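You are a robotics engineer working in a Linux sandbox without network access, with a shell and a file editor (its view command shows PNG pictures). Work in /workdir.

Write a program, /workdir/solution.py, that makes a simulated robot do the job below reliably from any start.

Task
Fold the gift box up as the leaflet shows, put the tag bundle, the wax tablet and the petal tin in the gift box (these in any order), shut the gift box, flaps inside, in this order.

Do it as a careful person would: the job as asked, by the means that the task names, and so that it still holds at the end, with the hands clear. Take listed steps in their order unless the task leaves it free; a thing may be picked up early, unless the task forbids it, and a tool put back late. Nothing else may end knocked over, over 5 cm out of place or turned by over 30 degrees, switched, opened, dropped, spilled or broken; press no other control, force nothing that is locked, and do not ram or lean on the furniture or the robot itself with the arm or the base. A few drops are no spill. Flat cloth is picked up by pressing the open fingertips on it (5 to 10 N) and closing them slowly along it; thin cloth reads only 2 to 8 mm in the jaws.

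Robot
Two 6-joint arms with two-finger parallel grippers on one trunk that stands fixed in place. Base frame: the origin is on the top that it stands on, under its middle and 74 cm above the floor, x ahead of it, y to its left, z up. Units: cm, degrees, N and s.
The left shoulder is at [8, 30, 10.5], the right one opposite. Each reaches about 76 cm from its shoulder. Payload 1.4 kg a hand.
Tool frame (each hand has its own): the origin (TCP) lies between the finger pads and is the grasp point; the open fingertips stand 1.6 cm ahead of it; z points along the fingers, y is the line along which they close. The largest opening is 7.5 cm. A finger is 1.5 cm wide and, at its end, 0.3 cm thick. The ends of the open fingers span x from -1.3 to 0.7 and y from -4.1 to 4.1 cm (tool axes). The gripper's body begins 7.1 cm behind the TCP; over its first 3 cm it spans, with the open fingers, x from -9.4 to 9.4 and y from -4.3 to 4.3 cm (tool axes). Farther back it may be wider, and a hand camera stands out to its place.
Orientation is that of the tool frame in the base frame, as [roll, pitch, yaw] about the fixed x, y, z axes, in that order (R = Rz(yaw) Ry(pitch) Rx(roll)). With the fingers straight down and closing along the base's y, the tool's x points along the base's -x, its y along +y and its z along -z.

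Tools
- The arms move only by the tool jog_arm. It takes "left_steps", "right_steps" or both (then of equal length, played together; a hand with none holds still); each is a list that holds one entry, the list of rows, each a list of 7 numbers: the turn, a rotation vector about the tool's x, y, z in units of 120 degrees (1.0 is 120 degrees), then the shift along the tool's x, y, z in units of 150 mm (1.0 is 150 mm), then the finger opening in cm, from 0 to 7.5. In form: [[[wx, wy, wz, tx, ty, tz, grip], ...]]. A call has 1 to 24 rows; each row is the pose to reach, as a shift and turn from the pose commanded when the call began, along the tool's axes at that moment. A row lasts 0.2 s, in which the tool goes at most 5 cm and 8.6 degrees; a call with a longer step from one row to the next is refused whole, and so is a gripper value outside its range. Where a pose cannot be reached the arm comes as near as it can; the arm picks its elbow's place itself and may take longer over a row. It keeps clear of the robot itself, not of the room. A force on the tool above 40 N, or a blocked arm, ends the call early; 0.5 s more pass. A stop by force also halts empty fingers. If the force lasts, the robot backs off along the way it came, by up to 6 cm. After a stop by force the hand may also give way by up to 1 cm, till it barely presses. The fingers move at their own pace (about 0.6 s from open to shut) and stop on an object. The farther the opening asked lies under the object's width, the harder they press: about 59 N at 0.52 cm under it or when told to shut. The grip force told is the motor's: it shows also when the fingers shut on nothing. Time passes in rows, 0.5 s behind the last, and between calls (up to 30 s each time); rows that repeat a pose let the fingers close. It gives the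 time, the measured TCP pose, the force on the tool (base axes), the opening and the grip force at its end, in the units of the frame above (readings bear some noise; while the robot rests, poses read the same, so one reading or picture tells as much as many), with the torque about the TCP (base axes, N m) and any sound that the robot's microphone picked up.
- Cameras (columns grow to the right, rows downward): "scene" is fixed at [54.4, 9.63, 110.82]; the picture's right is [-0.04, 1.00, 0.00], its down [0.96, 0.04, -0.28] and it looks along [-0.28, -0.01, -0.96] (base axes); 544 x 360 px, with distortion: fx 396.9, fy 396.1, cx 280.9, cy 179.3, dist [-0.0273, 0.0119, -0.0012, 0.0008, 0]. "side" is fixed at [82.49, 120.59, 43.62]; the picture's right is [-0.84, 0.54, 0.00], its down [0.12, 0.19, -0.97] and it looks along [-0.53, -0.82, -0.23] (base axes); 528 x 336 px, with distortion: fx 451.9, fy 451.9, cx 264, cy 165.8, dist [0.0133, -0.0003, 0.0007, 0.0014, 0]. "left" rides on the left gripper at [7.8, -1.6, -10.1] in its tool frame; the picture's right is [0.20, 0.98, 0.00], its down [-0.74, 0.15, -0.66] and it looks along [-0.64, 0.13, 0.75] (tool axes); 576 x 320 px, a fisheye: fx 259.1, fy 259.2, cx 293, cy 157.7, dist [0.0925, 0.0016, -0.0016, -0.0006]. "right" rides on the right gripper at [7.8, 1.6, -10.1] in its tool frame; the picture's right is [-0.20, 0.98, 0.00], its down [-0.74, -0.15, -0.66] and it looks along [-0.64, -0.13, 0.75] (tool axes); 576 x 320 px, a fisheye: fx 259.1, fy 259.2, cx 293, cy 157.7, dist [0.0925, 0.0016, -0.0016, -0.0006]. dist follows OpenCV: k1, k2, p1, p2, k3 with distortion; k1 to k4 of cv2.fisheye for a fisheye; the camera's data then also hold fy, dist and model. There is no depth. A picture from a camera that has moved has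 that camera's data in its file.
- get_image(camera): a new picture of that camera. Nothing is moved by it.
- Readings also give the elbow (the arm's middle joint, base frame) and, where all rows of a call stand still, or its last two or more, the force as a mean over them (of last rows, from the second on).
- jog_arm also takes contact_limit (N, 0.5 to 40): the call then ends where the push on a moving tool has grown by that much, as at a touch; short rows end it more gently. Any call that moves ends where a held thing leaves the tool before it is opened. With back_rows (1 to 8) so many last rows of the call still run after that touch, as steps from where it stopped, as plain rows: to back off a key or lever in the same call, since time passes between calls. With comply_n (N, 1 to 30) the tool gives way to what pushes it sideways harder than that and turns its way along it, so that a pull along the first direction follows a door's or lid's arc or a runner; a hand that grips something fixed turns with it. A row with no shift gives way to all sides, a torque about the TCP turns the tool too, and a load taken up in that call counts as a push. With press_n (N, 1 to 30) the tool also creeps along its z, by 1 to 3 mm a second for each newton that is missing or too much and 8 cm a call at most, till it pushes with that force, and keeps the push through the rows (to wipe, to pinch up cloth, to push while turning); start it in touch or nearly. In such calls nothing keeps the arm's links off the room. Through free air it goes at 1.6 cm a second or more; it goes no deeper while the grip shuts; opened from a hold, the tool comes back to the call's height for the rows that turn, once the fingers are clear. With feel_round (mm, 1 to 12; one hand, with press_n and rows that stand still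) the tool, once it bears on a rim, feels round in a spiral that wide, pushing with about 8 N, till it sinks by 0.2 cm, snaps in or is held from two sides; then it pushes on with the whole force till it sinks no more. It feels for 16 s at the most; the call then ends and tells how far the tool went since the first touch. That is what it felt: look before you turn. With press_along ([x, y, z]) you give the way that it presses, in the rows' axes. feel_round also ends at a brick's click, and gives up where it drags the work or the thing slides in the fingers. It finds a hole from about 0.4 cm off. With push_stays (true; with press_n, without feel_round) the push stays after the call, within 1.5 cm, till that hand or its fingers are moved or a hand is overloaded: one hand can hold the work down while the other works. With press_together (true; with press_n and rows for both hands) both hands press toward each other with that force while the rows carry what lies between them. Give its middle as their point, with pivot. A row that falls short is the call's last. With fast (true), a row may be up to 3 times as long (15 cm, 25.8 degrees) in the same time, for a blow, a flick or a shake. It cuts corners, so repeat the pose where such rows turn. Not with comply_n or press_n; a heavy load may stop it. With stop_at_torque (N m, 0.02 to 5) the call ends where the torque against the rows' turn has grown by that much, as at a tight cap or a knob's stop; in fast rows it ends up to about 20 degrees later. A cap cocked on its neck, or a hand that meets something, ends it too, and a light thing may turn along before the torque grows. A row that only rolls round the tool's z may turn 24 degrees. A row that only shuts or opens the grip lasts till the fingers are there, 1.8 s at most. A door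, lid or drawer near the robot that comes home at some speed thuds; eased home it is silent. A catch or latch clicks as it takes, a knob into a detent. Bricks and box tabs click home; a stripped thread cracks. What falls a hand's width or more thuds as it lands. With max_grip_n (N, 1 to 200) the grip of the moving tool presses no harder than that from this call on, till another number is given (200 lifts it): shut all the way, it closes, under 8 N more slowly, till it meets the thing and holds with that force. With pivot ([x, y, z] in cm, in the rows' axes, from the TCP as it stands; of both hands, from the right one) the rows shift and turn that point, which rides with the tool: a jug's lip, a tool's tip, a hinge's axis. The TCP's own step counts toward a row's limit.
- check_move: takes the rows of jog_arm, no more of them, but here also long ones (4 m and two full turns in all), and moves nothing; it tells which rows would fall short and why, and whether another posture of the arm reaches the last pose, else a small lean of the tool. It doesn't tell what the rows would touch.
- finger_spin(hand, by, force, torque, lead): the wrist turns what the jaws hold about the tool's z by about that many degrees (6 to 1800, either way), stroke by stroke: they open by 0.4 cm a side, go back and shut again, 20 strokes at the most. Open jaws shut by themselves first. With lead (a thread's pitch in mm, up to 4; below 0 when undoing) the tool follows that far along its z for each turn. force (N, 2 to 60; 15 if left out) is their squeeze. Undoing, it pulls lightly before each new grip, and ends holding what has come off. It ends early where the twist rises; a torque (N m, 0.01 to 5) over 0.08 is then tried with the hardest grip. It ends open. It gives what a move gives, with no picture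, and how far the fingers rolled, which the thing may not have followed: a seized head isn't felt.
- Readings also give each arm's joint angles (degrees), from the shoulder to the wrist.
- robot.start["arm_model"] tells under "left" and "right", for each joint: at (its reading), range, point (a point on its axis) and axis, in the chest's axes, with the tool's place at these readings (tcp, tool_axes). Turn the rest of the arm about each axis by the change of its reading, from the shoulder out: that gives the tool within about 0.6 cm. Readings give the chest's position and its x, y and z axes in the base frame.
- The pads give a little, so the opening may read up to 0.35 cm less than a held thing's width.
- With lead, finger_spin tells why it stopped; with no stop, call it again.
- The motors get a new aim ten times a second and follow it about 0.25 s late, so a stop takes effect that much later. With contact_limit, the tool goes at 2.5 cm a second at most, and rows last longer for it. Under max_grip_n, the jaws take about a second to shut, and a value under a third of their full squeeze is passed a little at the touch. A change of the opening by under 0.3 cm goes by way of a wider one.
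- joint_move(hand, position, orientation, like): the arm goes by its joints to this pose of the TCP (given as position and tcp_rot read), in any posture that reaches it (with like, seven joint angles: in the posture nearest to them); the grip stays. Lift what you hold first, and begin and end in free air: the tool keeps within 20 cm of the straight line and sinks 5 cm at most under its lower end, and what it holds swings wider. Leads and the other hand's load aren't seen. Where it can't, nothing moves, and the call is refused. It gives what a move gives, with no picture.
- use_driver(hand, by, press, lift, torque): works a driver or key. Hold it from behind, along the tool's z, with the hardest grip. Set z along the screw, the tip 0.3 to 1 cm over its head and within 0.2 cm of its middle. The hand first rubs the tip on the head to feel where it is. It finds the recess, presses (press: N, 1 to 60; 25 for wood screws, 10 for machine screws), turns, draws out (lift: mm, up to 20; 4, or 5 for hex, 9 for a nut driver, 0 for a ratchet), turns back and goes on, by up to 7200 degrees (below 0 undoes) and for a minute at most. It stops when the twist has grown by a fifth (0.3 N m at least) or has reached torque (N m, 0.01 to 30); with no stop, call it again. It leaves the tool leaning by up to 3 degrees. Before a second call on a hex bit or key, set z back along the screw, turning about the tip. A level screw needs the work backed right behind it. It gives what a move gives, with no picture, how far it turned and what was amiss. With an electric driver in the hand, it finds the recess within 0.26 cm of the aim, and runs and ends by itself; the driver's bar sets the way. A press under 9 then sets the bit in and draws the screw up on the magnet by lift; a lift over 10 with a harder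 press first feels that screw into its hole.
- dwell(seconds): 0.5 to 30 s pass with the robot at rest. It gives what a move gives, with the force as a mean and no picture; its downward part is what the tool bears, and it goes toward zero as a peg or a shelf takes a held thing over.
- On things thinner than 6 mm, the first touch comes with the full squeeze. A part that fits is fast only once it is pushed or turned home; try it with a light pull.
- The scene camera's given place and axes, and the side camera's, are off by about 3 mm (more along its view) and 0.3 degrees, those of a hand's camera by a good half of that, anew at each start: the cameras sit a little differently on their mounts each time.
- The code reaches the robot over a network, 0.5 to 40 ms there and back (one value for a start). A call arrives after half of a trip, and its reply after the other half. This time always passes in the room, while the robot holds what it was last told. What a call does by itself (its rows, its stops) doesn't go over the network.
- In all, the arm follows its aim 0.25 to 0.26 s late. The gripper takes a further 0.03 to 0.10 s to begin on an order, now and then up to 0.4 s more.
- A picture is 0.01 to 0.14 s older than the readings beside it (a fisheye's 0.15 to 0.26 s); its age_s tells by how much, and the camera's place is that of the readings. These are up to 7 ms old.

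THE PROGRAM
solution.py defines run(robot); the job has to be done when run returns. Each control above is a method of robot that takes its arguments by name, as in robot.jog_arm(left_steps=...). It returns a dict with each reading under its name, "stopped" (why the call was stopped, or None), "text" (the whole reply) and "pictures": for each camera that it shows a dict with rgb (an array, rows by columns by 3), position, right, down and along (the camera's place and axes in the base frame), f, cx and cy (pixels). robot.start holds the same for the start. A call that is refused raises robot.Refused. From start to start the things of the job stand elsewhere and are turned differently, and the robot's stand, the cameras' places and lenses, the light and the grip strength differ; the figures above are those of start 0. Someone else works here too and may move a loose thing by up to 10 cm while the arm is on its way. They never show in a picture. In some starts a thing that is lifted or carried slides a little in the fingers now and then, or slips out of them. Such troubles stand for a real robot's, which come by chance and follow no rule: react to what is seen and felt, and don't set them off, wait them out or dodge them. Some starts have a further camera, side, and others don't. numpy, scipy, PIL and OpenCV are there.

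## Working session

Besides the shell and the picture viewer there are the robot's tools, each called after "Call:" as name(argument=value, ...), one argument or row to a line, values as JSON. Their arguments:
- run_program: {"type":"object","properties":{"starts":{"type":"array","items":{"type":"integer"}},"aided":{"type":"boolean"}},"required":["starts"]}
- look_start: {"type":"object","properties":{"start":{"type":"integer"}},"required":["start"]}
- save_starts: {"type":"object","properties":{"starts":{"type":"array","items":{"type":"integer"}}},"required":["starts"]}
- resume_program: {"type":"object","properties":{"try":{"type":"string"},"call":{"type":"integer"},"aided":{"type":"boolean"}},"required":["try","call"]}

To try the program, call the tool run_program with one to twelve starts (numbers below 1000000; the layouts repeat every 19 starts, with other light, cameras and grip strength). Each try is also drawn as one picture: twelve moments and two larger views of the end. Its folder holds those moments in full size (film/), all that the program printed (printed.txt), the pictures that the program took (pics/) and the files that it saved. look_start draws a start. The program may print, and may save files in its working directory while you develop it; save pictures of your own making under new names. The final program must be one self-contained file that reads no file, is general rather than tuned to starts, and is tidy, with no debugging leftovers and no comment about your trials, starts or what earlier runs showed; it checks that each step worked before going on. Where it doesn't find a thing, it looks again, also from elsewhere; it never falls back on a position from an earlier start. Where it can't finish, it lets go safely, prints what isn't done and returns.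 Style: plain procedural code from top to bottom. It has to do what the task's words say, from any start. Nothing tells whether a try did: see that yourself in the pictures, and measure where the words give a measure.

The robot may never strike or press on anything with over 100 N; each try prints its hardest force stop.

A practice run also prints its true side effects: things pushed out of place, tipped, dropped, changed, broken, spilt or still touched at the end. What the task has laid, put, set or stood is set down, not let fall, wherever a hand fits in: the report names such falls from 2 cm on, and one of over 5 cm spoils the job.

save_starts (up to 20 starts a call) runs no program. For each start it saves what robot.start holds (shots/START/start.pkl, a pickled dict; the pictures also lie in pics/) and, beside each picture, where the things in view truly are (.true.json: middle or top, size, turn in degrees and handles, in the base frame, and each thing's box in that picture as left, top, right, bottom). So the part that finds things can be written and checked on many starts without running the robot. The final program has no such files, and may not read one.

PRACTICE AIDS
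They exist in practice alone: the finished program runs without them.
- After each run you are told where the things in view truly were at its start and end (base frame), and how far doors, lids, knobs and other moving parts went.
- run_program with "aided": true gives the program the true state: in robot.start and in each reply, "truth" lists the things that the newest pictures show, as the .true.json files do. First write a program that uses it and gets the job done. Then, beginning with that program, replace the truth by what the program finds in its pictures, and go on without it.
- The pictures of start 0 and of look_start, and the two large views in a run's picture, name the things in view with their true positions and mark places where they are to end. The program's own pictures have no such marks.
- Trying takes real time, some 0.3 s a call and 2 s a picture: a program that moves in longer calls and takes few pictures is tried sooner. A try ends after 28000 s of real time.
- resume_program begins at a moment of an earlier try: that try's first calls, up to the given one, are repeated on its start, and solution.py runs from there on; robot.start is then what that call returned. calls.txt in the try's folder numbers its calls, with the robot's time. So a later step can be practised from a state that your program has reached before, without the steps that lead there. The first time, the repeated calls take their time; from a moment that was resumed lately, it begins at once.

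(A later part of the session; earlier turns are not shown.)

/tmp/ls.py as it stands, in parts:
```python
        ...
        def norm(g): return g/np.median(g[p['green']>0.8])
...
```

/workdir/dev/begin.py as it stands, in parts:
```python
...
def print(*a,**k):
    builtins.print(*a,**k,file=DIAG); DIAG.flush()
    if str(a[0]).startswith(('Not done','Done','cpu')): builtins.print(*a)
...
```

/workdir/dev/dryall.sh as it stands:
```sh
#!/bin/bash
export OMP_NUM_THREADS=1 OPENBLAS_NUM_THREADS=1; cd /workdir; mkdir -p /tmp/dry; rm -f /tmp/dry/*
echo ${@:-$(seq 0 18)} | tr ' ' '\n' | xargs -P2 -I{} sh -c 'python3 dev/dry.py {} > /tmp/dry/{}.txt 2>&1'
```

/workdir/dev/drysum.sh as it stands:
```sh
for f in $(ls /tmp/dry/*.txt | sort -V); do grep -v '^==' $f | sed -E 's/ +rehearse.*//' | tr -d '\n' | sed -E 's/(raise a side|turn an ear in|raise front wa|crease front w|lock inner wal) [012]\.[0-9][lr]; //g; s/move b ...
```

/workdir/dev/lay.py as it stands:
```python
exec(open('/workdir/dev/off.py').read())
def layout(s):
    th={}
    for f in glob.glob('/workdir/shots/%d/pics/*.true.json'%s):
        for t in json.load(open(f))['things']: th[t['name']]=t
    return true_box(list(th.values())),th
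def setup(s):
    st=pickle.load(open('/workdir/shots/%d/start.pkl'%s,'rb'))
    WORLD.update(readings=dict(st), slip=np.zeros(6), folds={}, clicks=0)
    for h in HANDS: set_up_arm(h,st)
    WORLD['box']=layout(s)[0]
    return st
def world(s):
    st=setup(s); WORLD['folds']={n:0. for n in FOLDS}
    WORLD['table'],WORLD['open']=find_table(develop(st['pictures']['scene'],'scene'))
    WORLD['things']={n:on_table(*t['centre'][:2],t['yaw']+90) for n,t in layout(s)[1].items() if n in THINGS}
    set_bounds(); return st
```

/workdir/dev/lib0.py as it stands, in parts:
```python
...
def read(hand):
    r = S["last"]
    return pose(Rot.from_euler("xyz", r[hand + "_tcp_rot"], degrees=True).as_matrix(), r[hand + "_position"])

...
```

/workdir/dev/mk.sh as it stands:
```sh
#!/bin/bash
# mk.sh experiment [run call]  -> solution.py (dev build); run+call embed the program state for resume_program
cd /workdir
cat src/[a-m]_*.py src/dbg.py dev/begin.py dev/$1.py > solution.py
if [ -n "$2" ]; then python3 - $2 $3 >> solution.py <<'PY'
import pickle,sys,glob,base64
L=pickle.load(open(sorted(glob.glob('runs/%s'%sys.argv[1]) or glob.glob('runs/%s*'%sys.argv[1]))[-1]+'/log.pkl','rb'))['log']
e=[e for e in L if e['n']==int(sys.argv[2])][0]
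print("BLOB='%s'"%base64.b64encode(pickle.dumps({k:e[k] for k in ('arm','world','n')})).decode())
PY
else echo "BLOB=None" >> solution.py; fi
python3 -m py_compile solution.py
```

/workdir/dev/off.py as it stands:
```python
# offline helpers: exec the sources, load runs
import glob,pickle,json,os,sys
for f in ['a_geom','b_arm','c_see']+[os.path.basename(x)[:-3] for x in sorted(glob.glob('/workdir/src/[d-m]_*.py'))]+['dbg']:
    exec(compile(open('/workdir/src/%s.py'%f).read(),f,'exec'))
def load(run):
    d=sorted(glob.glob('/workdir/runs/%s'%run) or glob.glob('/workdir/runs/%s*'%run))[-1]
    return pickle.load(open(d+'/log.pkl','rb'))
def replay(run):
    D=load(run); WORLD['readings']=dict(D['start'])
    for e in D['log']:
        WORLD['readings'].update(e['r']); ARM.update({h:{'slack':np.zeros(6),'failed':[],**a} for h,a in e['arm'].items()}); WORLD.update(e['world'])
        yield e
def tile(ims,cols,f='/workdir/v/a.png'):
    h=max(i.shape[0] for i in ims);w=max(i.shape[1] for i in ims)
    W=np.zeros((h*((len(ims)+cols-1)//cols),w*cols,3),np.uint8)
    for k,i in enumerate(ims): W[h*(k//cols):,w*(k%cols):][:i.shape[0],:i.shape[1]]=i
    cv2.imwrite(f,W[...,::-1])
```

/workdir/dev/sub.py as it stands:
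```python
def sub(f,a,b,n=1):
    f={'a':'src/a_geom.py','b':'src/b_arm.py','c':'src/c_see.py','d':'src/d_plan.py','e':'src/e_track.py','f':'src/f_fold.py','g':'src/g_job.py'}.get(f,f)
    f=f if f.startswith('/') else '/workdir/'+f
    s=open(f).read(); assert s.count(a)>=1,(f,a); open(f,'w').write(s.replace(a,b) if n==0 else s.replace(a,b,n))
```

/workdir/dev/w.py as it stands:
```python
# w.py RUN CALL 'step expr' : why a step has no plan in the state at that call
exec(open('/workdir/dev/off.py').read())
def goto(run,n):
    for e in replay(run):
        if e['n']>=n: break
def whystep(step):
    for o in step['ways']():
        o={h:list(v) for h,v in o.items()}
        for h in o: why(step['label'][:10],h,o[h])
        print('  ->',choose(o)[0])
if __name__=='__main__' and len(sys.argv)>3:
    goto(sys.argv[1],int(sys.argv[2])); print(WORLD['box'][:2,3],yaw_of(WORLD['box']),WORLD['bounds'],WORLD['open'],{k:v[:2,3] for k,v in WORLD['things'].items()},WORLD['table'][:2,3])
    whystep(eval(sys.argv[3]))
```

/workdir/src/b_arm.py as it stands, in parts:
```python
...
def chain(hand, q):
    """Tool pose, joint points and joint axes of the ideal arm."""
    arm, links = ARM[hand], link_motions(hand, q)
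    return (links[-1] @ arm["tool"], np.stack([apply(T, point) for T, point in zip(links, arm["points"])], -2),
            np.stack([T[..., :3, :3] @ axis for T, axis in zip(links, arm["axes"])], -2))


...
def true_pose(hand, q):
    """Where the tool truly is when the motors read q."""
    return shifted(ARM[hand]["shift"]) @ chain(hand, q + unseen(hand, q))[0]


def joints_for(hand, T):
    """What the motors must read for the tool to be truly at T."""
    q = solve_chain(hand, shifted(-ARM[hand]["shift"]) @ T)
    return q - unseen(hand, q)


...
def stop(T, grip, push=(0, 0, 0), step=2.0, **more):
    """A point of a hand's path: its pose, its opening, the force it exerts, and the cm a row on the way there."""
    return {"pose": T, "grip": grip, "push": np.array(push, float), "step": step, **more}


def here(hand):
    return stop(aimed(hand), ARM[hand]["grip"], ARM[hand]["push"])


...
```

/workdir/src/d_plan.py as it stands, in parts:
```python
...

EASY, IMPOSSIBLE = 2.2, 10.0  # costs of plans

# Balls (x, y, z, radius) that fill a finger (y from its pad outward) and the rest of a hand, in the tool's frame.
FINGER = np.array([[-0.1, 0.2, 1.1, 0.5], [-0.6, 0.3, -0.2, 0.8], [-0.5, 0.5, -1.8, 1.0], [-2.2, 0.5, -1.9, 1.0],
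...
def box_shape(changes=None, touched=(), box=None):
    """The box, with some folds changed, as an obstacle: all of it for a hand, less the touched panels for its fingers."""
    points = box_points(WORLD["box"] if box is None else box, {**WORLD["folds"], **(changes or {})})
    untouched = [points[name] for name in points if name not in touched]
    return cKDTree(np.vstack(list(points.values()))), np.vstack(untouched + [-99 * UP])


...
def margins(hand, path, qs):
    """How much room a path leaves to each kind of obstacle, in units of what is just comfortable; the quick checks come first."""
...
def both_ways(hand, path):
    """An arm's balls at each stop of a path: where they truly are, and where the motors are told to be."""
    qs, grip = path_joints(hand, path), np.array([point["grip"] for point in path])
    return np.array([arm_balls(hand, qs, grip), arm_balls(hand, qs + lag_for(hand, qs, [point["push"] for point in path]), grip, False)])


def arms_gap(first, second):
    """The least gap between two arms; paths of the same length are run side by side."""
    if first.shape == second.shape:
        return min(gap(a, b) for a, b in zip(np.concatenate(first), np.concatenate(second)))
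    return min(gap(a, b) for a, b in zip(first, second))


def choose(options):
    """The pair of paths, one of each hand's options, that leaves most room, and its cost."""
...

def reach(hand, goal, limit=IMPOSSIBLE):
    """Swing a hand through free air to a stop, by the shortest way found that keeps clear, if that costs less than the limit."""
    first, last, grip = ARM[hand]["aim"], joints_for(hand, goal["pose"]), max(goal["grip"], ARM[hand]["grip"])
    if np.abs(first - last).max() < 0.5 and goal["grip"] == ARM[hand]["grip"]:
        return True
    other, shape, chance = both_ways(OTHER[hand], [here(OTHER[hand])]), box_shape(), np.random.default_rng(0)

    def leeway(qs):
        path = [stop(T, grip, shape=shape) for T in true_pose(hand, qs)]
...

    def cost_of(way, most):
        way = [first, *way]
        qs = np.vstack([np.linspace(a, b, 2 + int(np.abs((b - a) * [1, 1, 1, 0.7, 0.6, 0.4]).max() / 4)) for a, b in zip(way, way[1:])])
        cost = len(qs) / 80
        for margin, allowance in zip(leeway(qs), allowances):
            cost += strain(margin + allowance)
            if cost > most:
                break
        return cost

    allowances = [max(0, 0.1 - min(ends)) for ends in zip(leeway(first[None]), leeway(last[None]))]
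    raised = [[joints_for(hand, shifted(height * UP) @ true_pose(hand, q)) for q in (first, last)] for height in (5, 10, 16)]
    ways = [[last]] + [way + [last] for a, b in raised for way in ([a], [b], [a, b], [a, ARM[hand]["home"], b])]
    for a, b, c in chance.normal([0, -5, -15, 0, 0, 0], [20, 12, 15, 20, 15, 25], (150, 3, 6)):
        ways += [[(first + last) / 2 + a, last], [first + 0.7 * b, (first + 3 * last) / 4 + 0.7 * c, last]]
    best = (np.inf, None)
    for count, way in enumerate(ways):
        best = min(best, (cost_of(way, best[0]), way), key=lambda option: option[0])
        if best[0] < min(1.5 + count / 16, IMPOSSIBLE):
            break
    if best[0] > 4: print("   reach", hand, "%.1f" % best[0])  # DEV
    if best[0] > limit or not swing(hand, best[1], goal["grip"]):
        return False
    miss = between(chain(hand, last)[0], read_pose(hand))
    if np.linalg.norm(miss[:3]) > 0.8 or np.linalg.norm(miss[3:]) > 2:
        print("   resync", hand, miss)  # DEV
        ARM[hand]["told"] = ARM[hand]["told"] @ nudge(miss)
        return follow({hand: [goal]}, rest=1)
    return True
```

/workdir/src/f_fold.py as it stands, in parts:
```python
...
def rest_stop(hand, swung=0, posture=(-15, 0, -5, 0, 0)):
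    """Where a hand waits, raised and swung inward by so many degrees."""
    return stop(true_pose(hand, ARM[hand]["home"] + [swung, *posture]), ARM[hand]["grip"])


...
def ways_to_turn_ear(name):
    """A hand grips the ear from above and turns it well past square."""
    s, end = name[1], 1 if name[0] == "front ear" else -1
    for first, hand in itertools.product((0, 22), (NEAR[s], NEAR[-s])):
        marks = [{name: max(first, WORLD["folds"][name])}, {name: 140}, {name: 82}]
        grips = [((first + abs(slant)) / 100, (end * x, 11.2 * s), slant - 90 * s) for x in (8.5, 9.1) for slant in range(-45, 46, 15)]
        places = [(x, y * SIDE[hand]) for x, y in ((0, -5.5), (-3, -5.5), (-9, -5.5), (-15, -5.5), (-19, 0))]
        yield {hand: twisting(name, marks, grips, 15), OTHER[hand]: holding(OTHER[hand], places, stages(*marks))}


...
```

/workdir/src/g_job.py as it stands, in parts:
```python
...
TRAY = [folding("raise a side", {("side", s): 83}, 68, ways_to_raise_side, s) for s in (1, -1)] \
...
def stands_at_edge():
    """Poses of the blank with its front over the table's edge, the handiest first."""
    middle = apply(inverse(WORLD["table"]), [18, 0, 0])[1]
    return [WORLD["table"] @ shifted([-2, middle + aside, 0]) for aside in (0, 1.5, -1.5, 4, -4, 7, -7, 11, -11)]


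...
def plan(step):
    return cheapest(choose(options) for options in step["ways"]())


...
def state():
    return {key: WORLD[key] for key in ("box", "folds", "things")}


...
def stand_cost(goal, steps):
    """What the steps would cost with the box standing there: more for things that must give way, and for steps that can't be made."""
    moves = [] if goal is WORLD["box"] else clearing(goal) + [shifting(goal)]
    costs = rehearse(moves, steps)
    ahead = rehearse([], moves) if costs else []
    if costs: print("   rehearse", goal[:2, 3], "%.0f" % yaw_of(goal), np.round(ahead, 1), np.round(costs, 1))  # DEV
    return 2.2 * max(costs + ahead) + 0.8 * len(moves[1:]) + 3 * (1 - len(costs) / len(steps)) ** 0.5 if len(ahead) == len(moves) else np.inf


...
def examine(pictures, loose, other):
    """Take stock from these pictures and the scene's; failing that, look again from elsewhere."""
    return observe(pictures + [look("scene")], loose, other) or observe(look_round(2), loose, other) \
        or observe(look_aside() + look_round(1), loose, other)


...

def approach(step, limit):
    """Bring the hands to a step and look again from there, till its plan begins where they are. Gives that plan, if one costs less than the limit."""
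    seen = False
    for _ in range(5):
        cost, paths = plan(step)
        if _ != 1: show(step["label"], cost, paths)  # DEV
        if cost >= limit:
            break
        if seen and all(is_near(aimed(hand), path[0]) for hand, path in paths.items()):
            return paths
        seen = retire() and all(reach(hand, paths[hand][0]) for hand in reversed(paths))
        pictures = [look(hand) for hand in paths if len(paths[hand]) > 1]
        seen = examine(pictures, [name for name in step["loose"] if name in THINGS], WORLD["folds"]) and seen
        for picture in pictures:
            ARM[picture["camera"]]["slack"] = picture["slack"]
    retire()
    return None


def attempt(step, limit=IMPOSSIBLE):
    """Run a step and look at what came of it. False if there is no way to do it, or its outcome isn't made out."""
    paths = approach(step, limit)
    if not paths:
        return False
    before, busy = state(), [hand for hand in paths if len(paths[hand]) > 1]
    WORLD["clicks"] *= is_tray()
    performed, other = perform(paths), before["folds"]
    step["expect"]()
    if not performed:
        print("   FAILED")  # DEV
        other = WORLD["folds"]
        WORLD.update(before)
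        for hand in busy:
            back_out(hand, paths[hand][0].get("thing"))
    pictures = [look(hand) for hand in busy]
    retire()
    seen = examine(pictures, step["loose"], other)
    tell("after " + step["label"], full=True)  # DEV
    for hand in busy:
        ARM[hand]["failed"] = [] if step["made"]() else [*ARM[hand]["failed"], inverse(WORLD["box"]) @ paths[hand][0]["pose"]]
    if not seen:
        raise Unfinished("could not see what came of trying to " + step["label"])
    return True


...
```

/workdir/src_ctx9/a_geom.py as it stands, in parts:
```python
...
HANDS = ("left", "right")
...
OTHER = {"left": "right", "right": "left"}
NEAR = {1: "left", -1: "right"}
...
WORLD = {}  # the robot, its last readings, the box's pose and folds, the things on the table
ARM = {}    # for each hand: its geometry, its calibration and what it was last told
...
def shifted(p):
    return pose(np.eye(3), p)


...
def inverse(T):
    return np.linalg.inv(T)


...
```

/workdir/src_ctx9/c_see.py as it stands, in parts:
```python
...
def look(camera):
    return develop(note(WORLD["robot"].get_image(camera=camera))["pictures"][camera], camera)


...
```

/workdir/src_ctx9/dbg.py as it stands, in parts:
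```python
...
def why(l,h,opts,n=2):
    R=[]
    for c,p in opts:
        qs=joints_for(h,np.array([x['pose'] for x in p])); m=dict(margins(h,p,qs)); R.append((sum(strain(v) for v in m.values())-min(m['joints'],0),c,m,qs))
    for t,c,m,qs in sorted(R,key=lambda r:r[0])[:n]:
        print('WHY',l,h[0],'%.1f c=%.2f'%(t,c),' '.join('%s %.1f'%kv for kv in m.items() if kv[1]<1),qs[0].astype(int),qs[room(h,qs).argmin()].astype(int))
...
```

```bash
cd /workdir; cat > /tmp/e.py <<'E'
exec(open('/workdir/dev/sub.py').read())
sub('g','''    return 2.2 * max(costs + ahead) + 0.8 * len(moves[1:]) + 3 * (1 - len(costs) / len(steps)) ** 0.5 if len(ahead) == len(moves) else np.inf
''','''    if not costs or len(ahead) < len(moves):
        return np.inf
    return 2.2 * max(costs + ahead) + 0.8 * len(moves[1:]) + 3 * (1 - len(costs) / len(steps)) ** 0.5
''')
E
python3 /tmp/e.py; dev/dryall.sh 0 1 2 3 6 12; sh dev/drysum.sh
```

```text
raise a side inf;mv 0.7l; B 1.3l; W inf;mv 0.7r; W 2.0l; W 1.6l; F 2.9l;mv 0.4r; F 2.7l; put wax 1.2r; put tag inf; slide tag bund 1.2r; put tag 1.1r; put petal inf;mv 0.8r; put petal 0.8l; shut lid inf;mv 0.5r; shut lid 0.7l; DONE RESULT 0 82s 316

raise a side inf;move petal1.5l; mv 0.9l; B 1.9l; W inf;mv 0.8l; W 1.6r; W 2.0r; F 2.7r; put wax 1.3r; put tag inf;mv 1.4r; put tag 0.9r; put petal inf;mv 2.0r; put petal 0.9l; shut lid 0.8r; DONE RESULT 1 119s 312

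raise a side inf;move tag 1.0r; mv 1.2l; B 1.8l; W inf;mv 1.1r; W 2.0l; W 1.7l; F 3.1l;F 3.1l; put tag inf;mv 0.6r; put tag 1.1r; put wax inf; slide wax tabl 1.5r;    reach right 16.0   reach right 16.0slide wax tabl 1.5r;    reach right 16.0slide wax tabl 1.5r;    reach right 16.0slide wax tabl 1.5r;    reach right 16.0put wax inf; slide wax tabl 1.5r;    reach right 16.0   reach right 16.0slide wax tabl 1.5r;    re

raise a side inf;mv 1.0l; raise a side inf;mv 0.7l; turn an ear in 15.0l;mv 1.9l;    reach right 14.5B 2.0l; W 2.4r; W 1.4r; F 2.4l; put tag inf;mv 0.8l; put tag 1.3r; put wax 1.4r; put petal 2.9l; shut lid 0.8l; DONE RESULT 3 121s 319

raise a side inf;move petal1.0l; mv 0.8l; B 1.7l; W inf;mv 0.5r; W 2.0l; W 1.7l; F 2.7l; put wax 1.4r; put tag 0.9r; put petal inf;move petal1.3l; mv 0.6r; put petal 1.1l; shut lid inf;mv 0.5r; shut lid 0.7l; DONE RESULT 6 122s 319

raise a side inf;mv 0.7l; raise a side 3.4l; turn an ear in 4.3l;mv 1.8l; turn an ear in 3.0l; B 2.0l; W 2.2r; W 1.4r; F 2.5l; put tag inf;mv 0.8l; put tag 1.1r; put wax 1.6r; put petal inf; slide petal ti 1.1l;    reach left 15.4put petal inf;mv 1.2l; put petal 3.7l; shut lid 2.5l;mv 0.5r; shut lid 0.7l; DONE RESULT 12 121s 329
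```

```bash
cd /workdir; export OMP_NUM_THREADS=1; cat > dev/rw.py <<'E'
exec(open('/workdir/dev/off.py').read())
for s in sys.argv[1:]:
    A,W,h,g=pickle.load(open('/tmp/reach%s.pkl'%s,'rb')); ARM.update(A); WORLD.update(W)
    first,last=ARM[h]['aim'],joints_for(h,g['pose']); grip=max(g['grip'],ARM[h]['grip']); print(h,first.round(),last.round(),g['grip'],ARM[h]['grip'],g['pose'][:3,3])
    other=both_ways(OTHER[h],[here(OTHER[h])])
    for t in (0,.25,.5,.75,.9,1):
        q=(first+(last-first)*t)[None]; p=[stop(T,grip,shape=box_shape()) for T in true_pose(h,q)]
        print(' ',t,' '.join('%s %.1f'%m for m in margins(h,p,q) if m[1]<1),'arms %.1f'%arms_gap(both_ways(h,p),other))
    swing=lambda *a:False; t=time.time(); reach(h,g); print(time.time()-t)
E
python3 dev/rw.py 2 12; tail -c 700 /tmp/dry/2.txt
```

```text
right [ 1. 10. 74. 77. 89.  1.] [122.  -5. 122.  68.  99. -62.] 0 2.8 [ 0.72 -9.41  8.19]
  0  arms 49.1
  0.25  arms 32.1
  0.5  arms 21.0
  0.75 itself -0.2 arms 19.3
  0.9 itself -2.7 arms 26.1
  1  arms 32.1
   reach right 15.9
0.7209372520446777
wax tabl 1.5r;    reach right 15.9
slide wax tabl 1.5r;    reach right 15.9
slide wax tabl 1.5r;    reach right 15.9
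put wax tablet inf; Not done: could not put the wax tablet in.

  AT [23.14 -9.32] -90 {'tag': [28.0, -9.0], 'wax': [1.0, -10.0], 'pet': [18.0, 41.0]} [-44. -39. 105.] 37.0
WHY put the wax  n24 r 28.8 c=0.35 walls -0.7 itself -0.8 [102 -15 127  61  76 -60] [102 -15 127  61  76 -60]
WHY put the wax  n24 l 14.6 c=0.16 joints 0.3 itself -0.2 [91 31 74 73 90 75] [ 74  42  53  83  89 -14]
WHY slide the wa n1400 r 0.7 c=1.67  [133  -5 127  74 109 -93] [140 -10 132  77 107 -86]
WHY slide the wa n1400 l 0.5 c=1.67  [ 97  30  74  67  83 -39] [ 96  40  59  73  83 -40]
RESULT 2 200s 274Traceback (most recent call last):
  File "/workdir/dev/rw.py", line 3, in <module>
    A,W,h,g=pickle.load(open('/tmp/reach%s.pkl'%s,'rb')); ARM.update(A); WORLD.update(W)
                        ~~~~^^^^^^^^^^^^^^^^^^^^^^^^^^^
FileNotFoundError: [Errno 2] No such file or directory: '/tmp/reach12.pkl'
```

```bash
cd /workdir; export OMP_NUM_THREADS=1; cat > /tmp/e.py <<'E'
exec(open('/workdir/dev/sub.py').read())
sub('d','''def reach(hand, goal, limit=IMPOSSIBLE):''','''def detours(first, last, is_free):
    """Ways between two postures: free ways are grown from both, and each new one is joined to the nearest from the other end."""
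    chance, trees = np.random.default_rng(0), {1: [[first]], -1: [[last]]}

    def nearest(end, q):
        return min(trees[end], key=lambda way: np.linalg.norm((way[-1] - q) * SWEEP) + 5 * len(way))

    for end in 500 * [1, -1]:
        q = first + (last - first) * chance.random() + chance.normal([0, -8, -5, 0, 0, 0], [15, 15, 20, 20, 15, 25])
        way = nearest(end, q)
        q += (way[-1] - q) * chance.uniform(0, 0.8)
        if is_free([way[-1], q]):
            trees[end].append(way + [q])
            yield (way + [q] + nearest(-end, q)[::-1])[::end]


def reach(hand, goal, limit=IMPOSSIBLE):''')
sub('d','''    def cost_of(way, most):
        way = [first, *way]
        qs = np.vstack([np.linspace(a, b, 2 + int(np.abs((b - a) * [1, 1, 1, 0.7, 0.6, 0.4]).max() / 4))''','''    def cost_of(way, most=IMPOSSIBLE):
        qs = np.vstack([np.linspace(a, b, 2 + int(np.abs((b - a) * SWEEP).max() / 4))''')
sub('d','''    ways = [[last]] + [way + [last] for a, b in raised for way in ([a], [b], [a, b], [a, ARM[hand]["home"], b])]
    for a, b, c in chance.normal([0, -5, -15, 0, 0, 0], [20, 12, 15, 20, 15, 25], (150, 3, 6)):
        ways += [[(first + last) / 2 + a, last], [first + 0.7 * b, (first + 3 * last) / 4 + 0.7 * c, last]]
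    best = (np.inf, None)
    for count, way in enumerate(ways):''','''    ways = [[first, last]] + [[first, *way, last] for a, b in raised for way in ([a], [b], [a, b], [a, ARM[hand]["home"], b])]
    best = (np.inf, None)
    for count, way in enumerate(itertools.chain(ways, detours(first, last, lambda way: cost_of(way) < 5))):''')
sub('d','''swing(hand, best[1], goal''','''swing(hand, best[1][1:], goal''')
sub('d','''EASY, IMPOSSIBLE = 2.2, 10.0  # costs of plans
''','''EASY, IMPOSSIBLE = 2.2, 10.0  # costs of plans
SWEEP = np.array([1, 1, 1, 0.7, 0.6, 0.4])  # how far a degree of each joint takes the hand, as against the first
''')
sub('g','''        pictures = [look(hand) for hand in paths if len(paths[hand]) > 1]
        seen = examine(''','''        if not seen:
            shun(paths)
        pictures = [look(hand) for hand in paths if len(paths[hand]) > 1]
        seen = examine(''')
sub('g','''def approach(step, limit):''','''def shun(paths):
    """Note that these paths have failed."""
    for hand, path in paths.items():
        ARM[hand]["failed"] = [*ARM[hand]["failed"], inverse(WORLD["box"]) @ path[0]["pose"]]


def approach(step, limit):''')
sub('g','''    for hand in busy:
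        ARM[hand]["failed"] = [] if step["made"]() else [*ARM[hand]["failed"], inverse(WORLD["box"]) @ paths[hand][0]["pose"]]
''','''    shun(paths)
    if step["made"]():
        for hand in HANDS:
            ARM[hand]["failed"] = []
''')
E
python3 /tmp/e.py; python3 dev/rw.py 2 | tail -2; dev/dryall.sh 2 3 15 11; sh dev/drysum.sh
```

```text
   reach right 15.9
3.444913148880005
raise a side inf;move tag 1.0r; mv 1.2l; B 1.7l; W inf;move tag 0.9r; mv 0.7r; W 2.1l; W 1.6l; F 2.8l;F 2.8l; put tag 1.1r; put wax inf; slide wax tabl 1.5r;    reach right 15.9   reach right 4.7slide wax tabl 0.9r; put wax 2.8l; put petal 2.1l; shut lid 0.7l; DONE RESULT 2 147s 317

raise a side inf;mv 1.0l; raise a side inf;mv 0.7l; raise a side inf;mv 0.6l; raise a side inf; Not done: could not raise a side.  AT [28.52 13.1 ] 45 {'tag': [37.0, -23.0], 'wax': [39.0, -11.0], 'pet': [2.0, 14.0]} [-57. -63.  76.] 0.0WHY raise a side n15 l 13.3 c=1.28 itself -0.1 [-30  -4 134  69  56   2] [-30  -4 134  69  56   2]WHY raise a side n15 r 134.9 c=0.90 joints -13.0 -6.9 lag -51.0 itself -2.6 [ 86 134 -

raise a side inf;move wax 1.0r; mv 0.6l; B 1.8l; W inf;mv 0.5r; W 2.1l; W 1.7l; F inf;mv 0.4r; F 1.8l; put wax 1.4r; put tag inf; slide tag bund 1.2r; put tag 1.6r; put petal inf; slide petal ti 0.8l; put petal inf;mv 0.7r; put petal 1.0l; shut lid inf;mv 0.5r; shut lid 0.7l; DONE RESULT 11 146s 327

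raise a side inf;mv 0.6l; turn an ear in 14.4l;move wax 2.3r; mv 1.9l; B 1.8l; W inf;mv 0.5r; W 2.3l; W 4.2l;move tag 2.0r; mv 0.5r; W 1.7l; F 2.6l; put wax inf;mv 1.8r; put wax inf; slide wax tabl inf; put wax inf; slide wax tabl inf;mv 0.5l; put wax 2.1r; put tag inf; slide tag bund inf; put tag inf; slide tag bund inf;mv 1.0l; put tag inf; slide tag bund 1.3r; put tag 2.6r; put petal 1.1l; shut lid inf;mv 0.6r; sh
```

```bash
cd /workdir; export OMP_NUM_THREADS=1; cat > dev/emap.py <<'E'
exec(open('/workdir/dev/lay.py').read())
exec(open('/workdir/dev/w.py').read().split('\n',2)[2].split('if __name')[0])
s=int(sys.argv[1]); world(s); WORLD['things']={}
for h in HANDS: ARM[h]['aim']=joints_for(h,rest_stop(h)['pose'])
b0=stands_at_edge()[0]
for a in map(float,sys.argv[2:]):
    WORLD['box']=b0@shifted([0,a,0]); real=state(); c=[]
    for st in TRAY: r=plan(st); c.append('%.1f%s'%(r[0],next(iter(r[1] or ' '))[0])); st['expect']()
    WORLD.update(real); print(s,a,WORLD['box'][:2,3],*c)
E
python3 dev/emap.py 3 1.5 0 -1.5 -3 -5 -7 > /tmp/a.txt & python3 dev/emap.py 15 4 3 2 1 0 -1 -2; wait; cat /tmp/a.txt
```

```text
15 4.0 [29.16  3.99] 0.2l 0.2r 0.6l 2.4l 0.6r 2.3r 0.2l 2.3r 1.9l
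15 3.0 [29.16  2.99] 0.2l 0.2r 0.6l 2.6l 0.6r 1.4r 0.2l 2.3r 2.0l
15 2.0 [29.16  1.99] 0.2l 0.2r 0.6l 2.6l 0.5r 1.4r 0.1l 2.3l 2.1l
15 1.0 [29.15  0.99] 0.2l 0.2r 0.6l 2.0l 0.5r 1.5r 0.1l 2.3l 2.0l
15 0.0 [29.15 -0.01] 0.2l 0.2r 0.5l 1.8l 0.5r 1.5r 0.1r 2.2l 2.0r
15 -1.0 [29.15 -1.01] 0.2l 0.3r 0.6l 1.6l 0.5r 1.9r 0.1r 2.2l 2.0r
15 -2.0 [29.15 -2.01] 0.2l 0.3r 0.6l 1.5l 0.5r 2.6r 0.1r 2.2l 2.1r
3 1.5 [28.41 12.47] 3.1l 1.5r 0.4l 0.6l 2.0l 3.3l 0.4l 2.8l 1.4l
3 0.0 [29.47 11.41] 1.5l 1.5r 0.4l 0.6l inf  3.3l 0.3l 2.6l 1.3l
3 -1.5 [30.53 10.34] 1.2l 1.5r 0.4l 0.6l inf  3.0l 0.3l 2.3l 1.3l
3 -3.0 [31.58  9.28] 1.1l 1.5r 0.4l 0.6l inf  4.4l 0.3l 2.3l 1.3l
3 -5.0 [32.99  7.86] 0.9l 1.5r 0.4l 0.6l inf  16.4l 0.2l 2.0l 1.4l
3 -7.0 [34.4   6.44] 0.8l 1.5r 0.4l 0.6l inf  18.9l 0.2l 1.9l 1.5l
```

```bash
cd /workdir; export OMP_NUM_THREADS=1; cat > /tmp/m.py <<'E'
import sys; sys.argv=['','3']
exec(open('/workdir/dev/emap.py').read())
WORLD['box']=b0@shifted([0,-1.5,0])
for st in TRAY[:4]: st['expect']()
for st in TRAY[4:6]:
    for o in st['ways']():
        o={h:list(v) for h,v in o.items()}; h=next(iter(o)); why('',h,o[h],2); print(' ->',choose(o)[0])
    st['expect']()
print(ARM['left']['range'].T)
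E
python3 /tmp/m.py
```

```text
WHY  r 155.5 c=0.30 joints -13.0 table -5.4 lag -50.9 itself -3.6 palm 0.2 fingers -0.3 [43 38 66 44 83  2] [ 42 126 -99 150  53 -81]
WHY  r 156.3 c=0.30 joints -13.0 table -5.5 lag -50.9 itself -3.6 palm 0.4 fingers -0.8 [43 36 69 43 83  2] [ 41 126 -99 150  53 -81]
 -> inf
WHY  l 44.6 c=0.00 joints -0.6 lag -1.6 fingers -0.2 [  34   42   55   88   91 -100] [ 33  46  48  91  91 -19]
WHY  l 51.4 c=0.15 joints -1.6 lag -5.5 fingers 0.5 [  27   50   42   98   77 -107] [  27   50   42   98   77 -107]
 -> inf
WHY  r 155.5 c=0.52 joints -13.0 table -5.4 lag -50.9 itself -3.6 palm 0.2 fingers -0.3 [ 40  41  62  47  70 -19] [ 42 126 -99 150  53 -82]
WHY  r 156.3 c=0.52 joints -13.0 table -5.5 lag -50.9 itself -3.6 palm 0.4 fingers -0.8 [ 40  39  65  46  70 -19] [ 41 126 -99 151  53 -83]
 -> inf
WHY  l 28.6 c=0.37 joints -0.4 lag -0.7 fingers 0.5 [ 27  44  51  89  77 -85] [ 27  44  51  89  77 -85]
WHY  l 29.0 c=0.52 joints -0.5 lag -1.0 [ 19  44  53  89  63 -93] [ 19  44  53  89  63 -93]
 -> inf
WHY  r 67.7 c=0.15 joints -3.3 lag -12.0 [43 13 98 52 82  0] [ 47  40  67  83  92 142]
WHY  r 68.0 c=0.15 joints -3.2 lag -11.8 fingers 0.5 [43 15 97 52 82  0] [ 46  39  69  82  92 141]
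 -> inf
WHY  l 32.5 c=0.15 joints -0.7 lag -1.7 fingers 0.5 [ 53  42  55  91 103  98] [ 53  42  55  91 103  98]
WHY  l 33.7 c=0.15 joints -0.7 lag -1.9 [ 54  43  54  91 103  99] [ 54  43  54  91 103  99]
 -> inf
WHY  r 67.7 c=0.37 joints -3.3 lag -12.0 [44 14 97 53 88 22] [ 47  40  67  83  92 142]
WHY  r 68.0 c=0.37 joints -3.2 lag -11.8 fingers 0.5 [44 15 96 54 88 22] [ 46  39  69  82  92 141]
 -> inf
WHY  l 0.6 c=0.52 joints 0.8 [ 62  36  68  79 117  84] [ 62  36  68  79 117  84]
WHY  l 0.7 c=0.52 joints 0.9 [ 61  35  68  78 117  83] [ 61  35  68  78 117  83]
 -> 2.9951133784149837
[[-148.  -70.    2.  -88.    2. -118.]
 [ 173.  118.  175.   88.  178.  118.]]
```

```bash
cd /workdir; export OMP_NUM_THREADS=1; cat > /tmp/e.py <<'E'
exec(open('/workdir/dev/sub.py').read())
sub('f','''    """A hand grips the ear from above and turns it well past square."""
    s, end = name[1], 1 if name[0] == "front ear" else -1
    for first, hand in itertools.product((0, 22), (NEAR[s], NEAR[-s])):
        marks = [{name: max(first, WORLD["folds"][name])}, {name: 140}, {name: 82}]
        grips = [((first + abs(slant)) / 100,''','''    """A hand grips the ear from above and turns it well past square; it may lean the side inward meanwhile."""
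    s, end = name[1], 1 if name[0] == "front ear" else -1
    for lean, first, hand in itertools.product((0, 16), (0, 22), (NEAR[s], NEAR[-s])):
        marks = [{name: max(first, WORLD["folds"][name]), ("side", s): WORLD["folds"]["side", s] + lean}, {name: 140}, {name: 82}]
        grips = [((2 * lean + first + abs(slant)) / 100,''')
E
python3 /tmp/e.py; python3 dev/emap.py 3 1.5 0 -1.5 -3 -5 -7 > /tmp/a.txt & python3 dev/emap.py 9 4 2 0 -2 -4; wait; cat /tmp/a.txt
```

```text
9 4.0 [28.31  3.98] 0.2l 0.2r 0.5l 1.5l 0.6r 2.0r 0.2l 2.3r 1.8l
9 2.0 [28.31  1.98] 0.2l 0.2r 0.5l 1.3l 0.5r 2.1r 0.1l 2.3l 2.0l
9 0.0 [28.31 -0.02] 0.2l 0.2r 0.5l 1.3l 0.5r 1.3r 0.1r 2.2l 2.0r
9 -2.0 [28.31 -2.02] 0.2l 0.2r 0.5l 2.2l 0.5r 1.3r 0.1r 2.2l 2.0r
9 -4.0 [28.3  -4.02] 0.2l 0.3r 0.6l 1.4l 0.5r 1.3r 0.2r 2.3l 1.8r
3 1.5 [28.41 12.47] 3.1l 1.5r 0.4l 0.6l 2.0l 3.3l 0.4l 2.8l 1.4l
3 0.0 [29.47 11.41] 1.5l 1.5r 0.4l 0.6l 1.8l 3.3l 0.3l 2.6l 1.3l
3 -1.5 [30.53 10.34] 1.2l 1.5r 0.4l 0.6l 1.6l 3.0l 0.3l 2.3l 1.3l
3 -3.0 [31.58  9.28] 1.1l 1.5r 0.4l 0.6l 1.6l 4.4l 0.3l 2.3l 1.3l
3 -5.0 [32.99  7.86] 0.9l 1.5r 0.4l 0.6l 1.5l 15.0l 0.2l 2.0l 1.4l
3 -7.0 [34.4   6.44] 0.8l 1.5r 0.4l 0.6l 1.5l 15.1l 0.2l 1.9l 1.5l
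```

```bash
cd /workdir; export OMP_NUM_THREADS=1; cat > /tmp/e.py <<'E'
exec(open('/workdir/dev/sub.py').read())
sub('g','[18, 0, 0])[1]','[20, 0, 0])[1]')
sub('g','2.2 * max(costs + ahead) +','1.8 * max(costs + ahead) + 0.6 * np.mean(costs) +')
E
python3 /tmp/e.py; dev/dryall.sh 3 12; sh dev/drysum.sh; dev/mk.sh all
```

```text
raise a side inf;mv 1.0l; turn an ear in 2.9l;mv 1.8l; B 2.0l; W 2.4r; W 1.3r; F 2.4l; put tag inf;mv 0.8l; put tag 1.2r; put wax 1.3r; put petal 2.4l; shut lid 0.9l; DONE RESULT 3 76s 309

raise a side inf;mv 0.7l; turn an ear in 3.2l;mv 1.8l; B 2.1l; W inf;mv 0.4l; W 1.6r; W 2.0r; F 18.7r;mv 1.6r; F 1.6l; put tag 1.0r; put wax 1.0r; put petal inf; slide petal ti 1.1l; put petal inf;mv 1.2l; put petal inf; slide petal ti inf; put petal inf; slide petal ti inf;mv 0.4l; put petal 4.8l; shut lid 2.4l;mv 0.5r; shut lid 0.7l; DONE RESULT 12 146s 339
```

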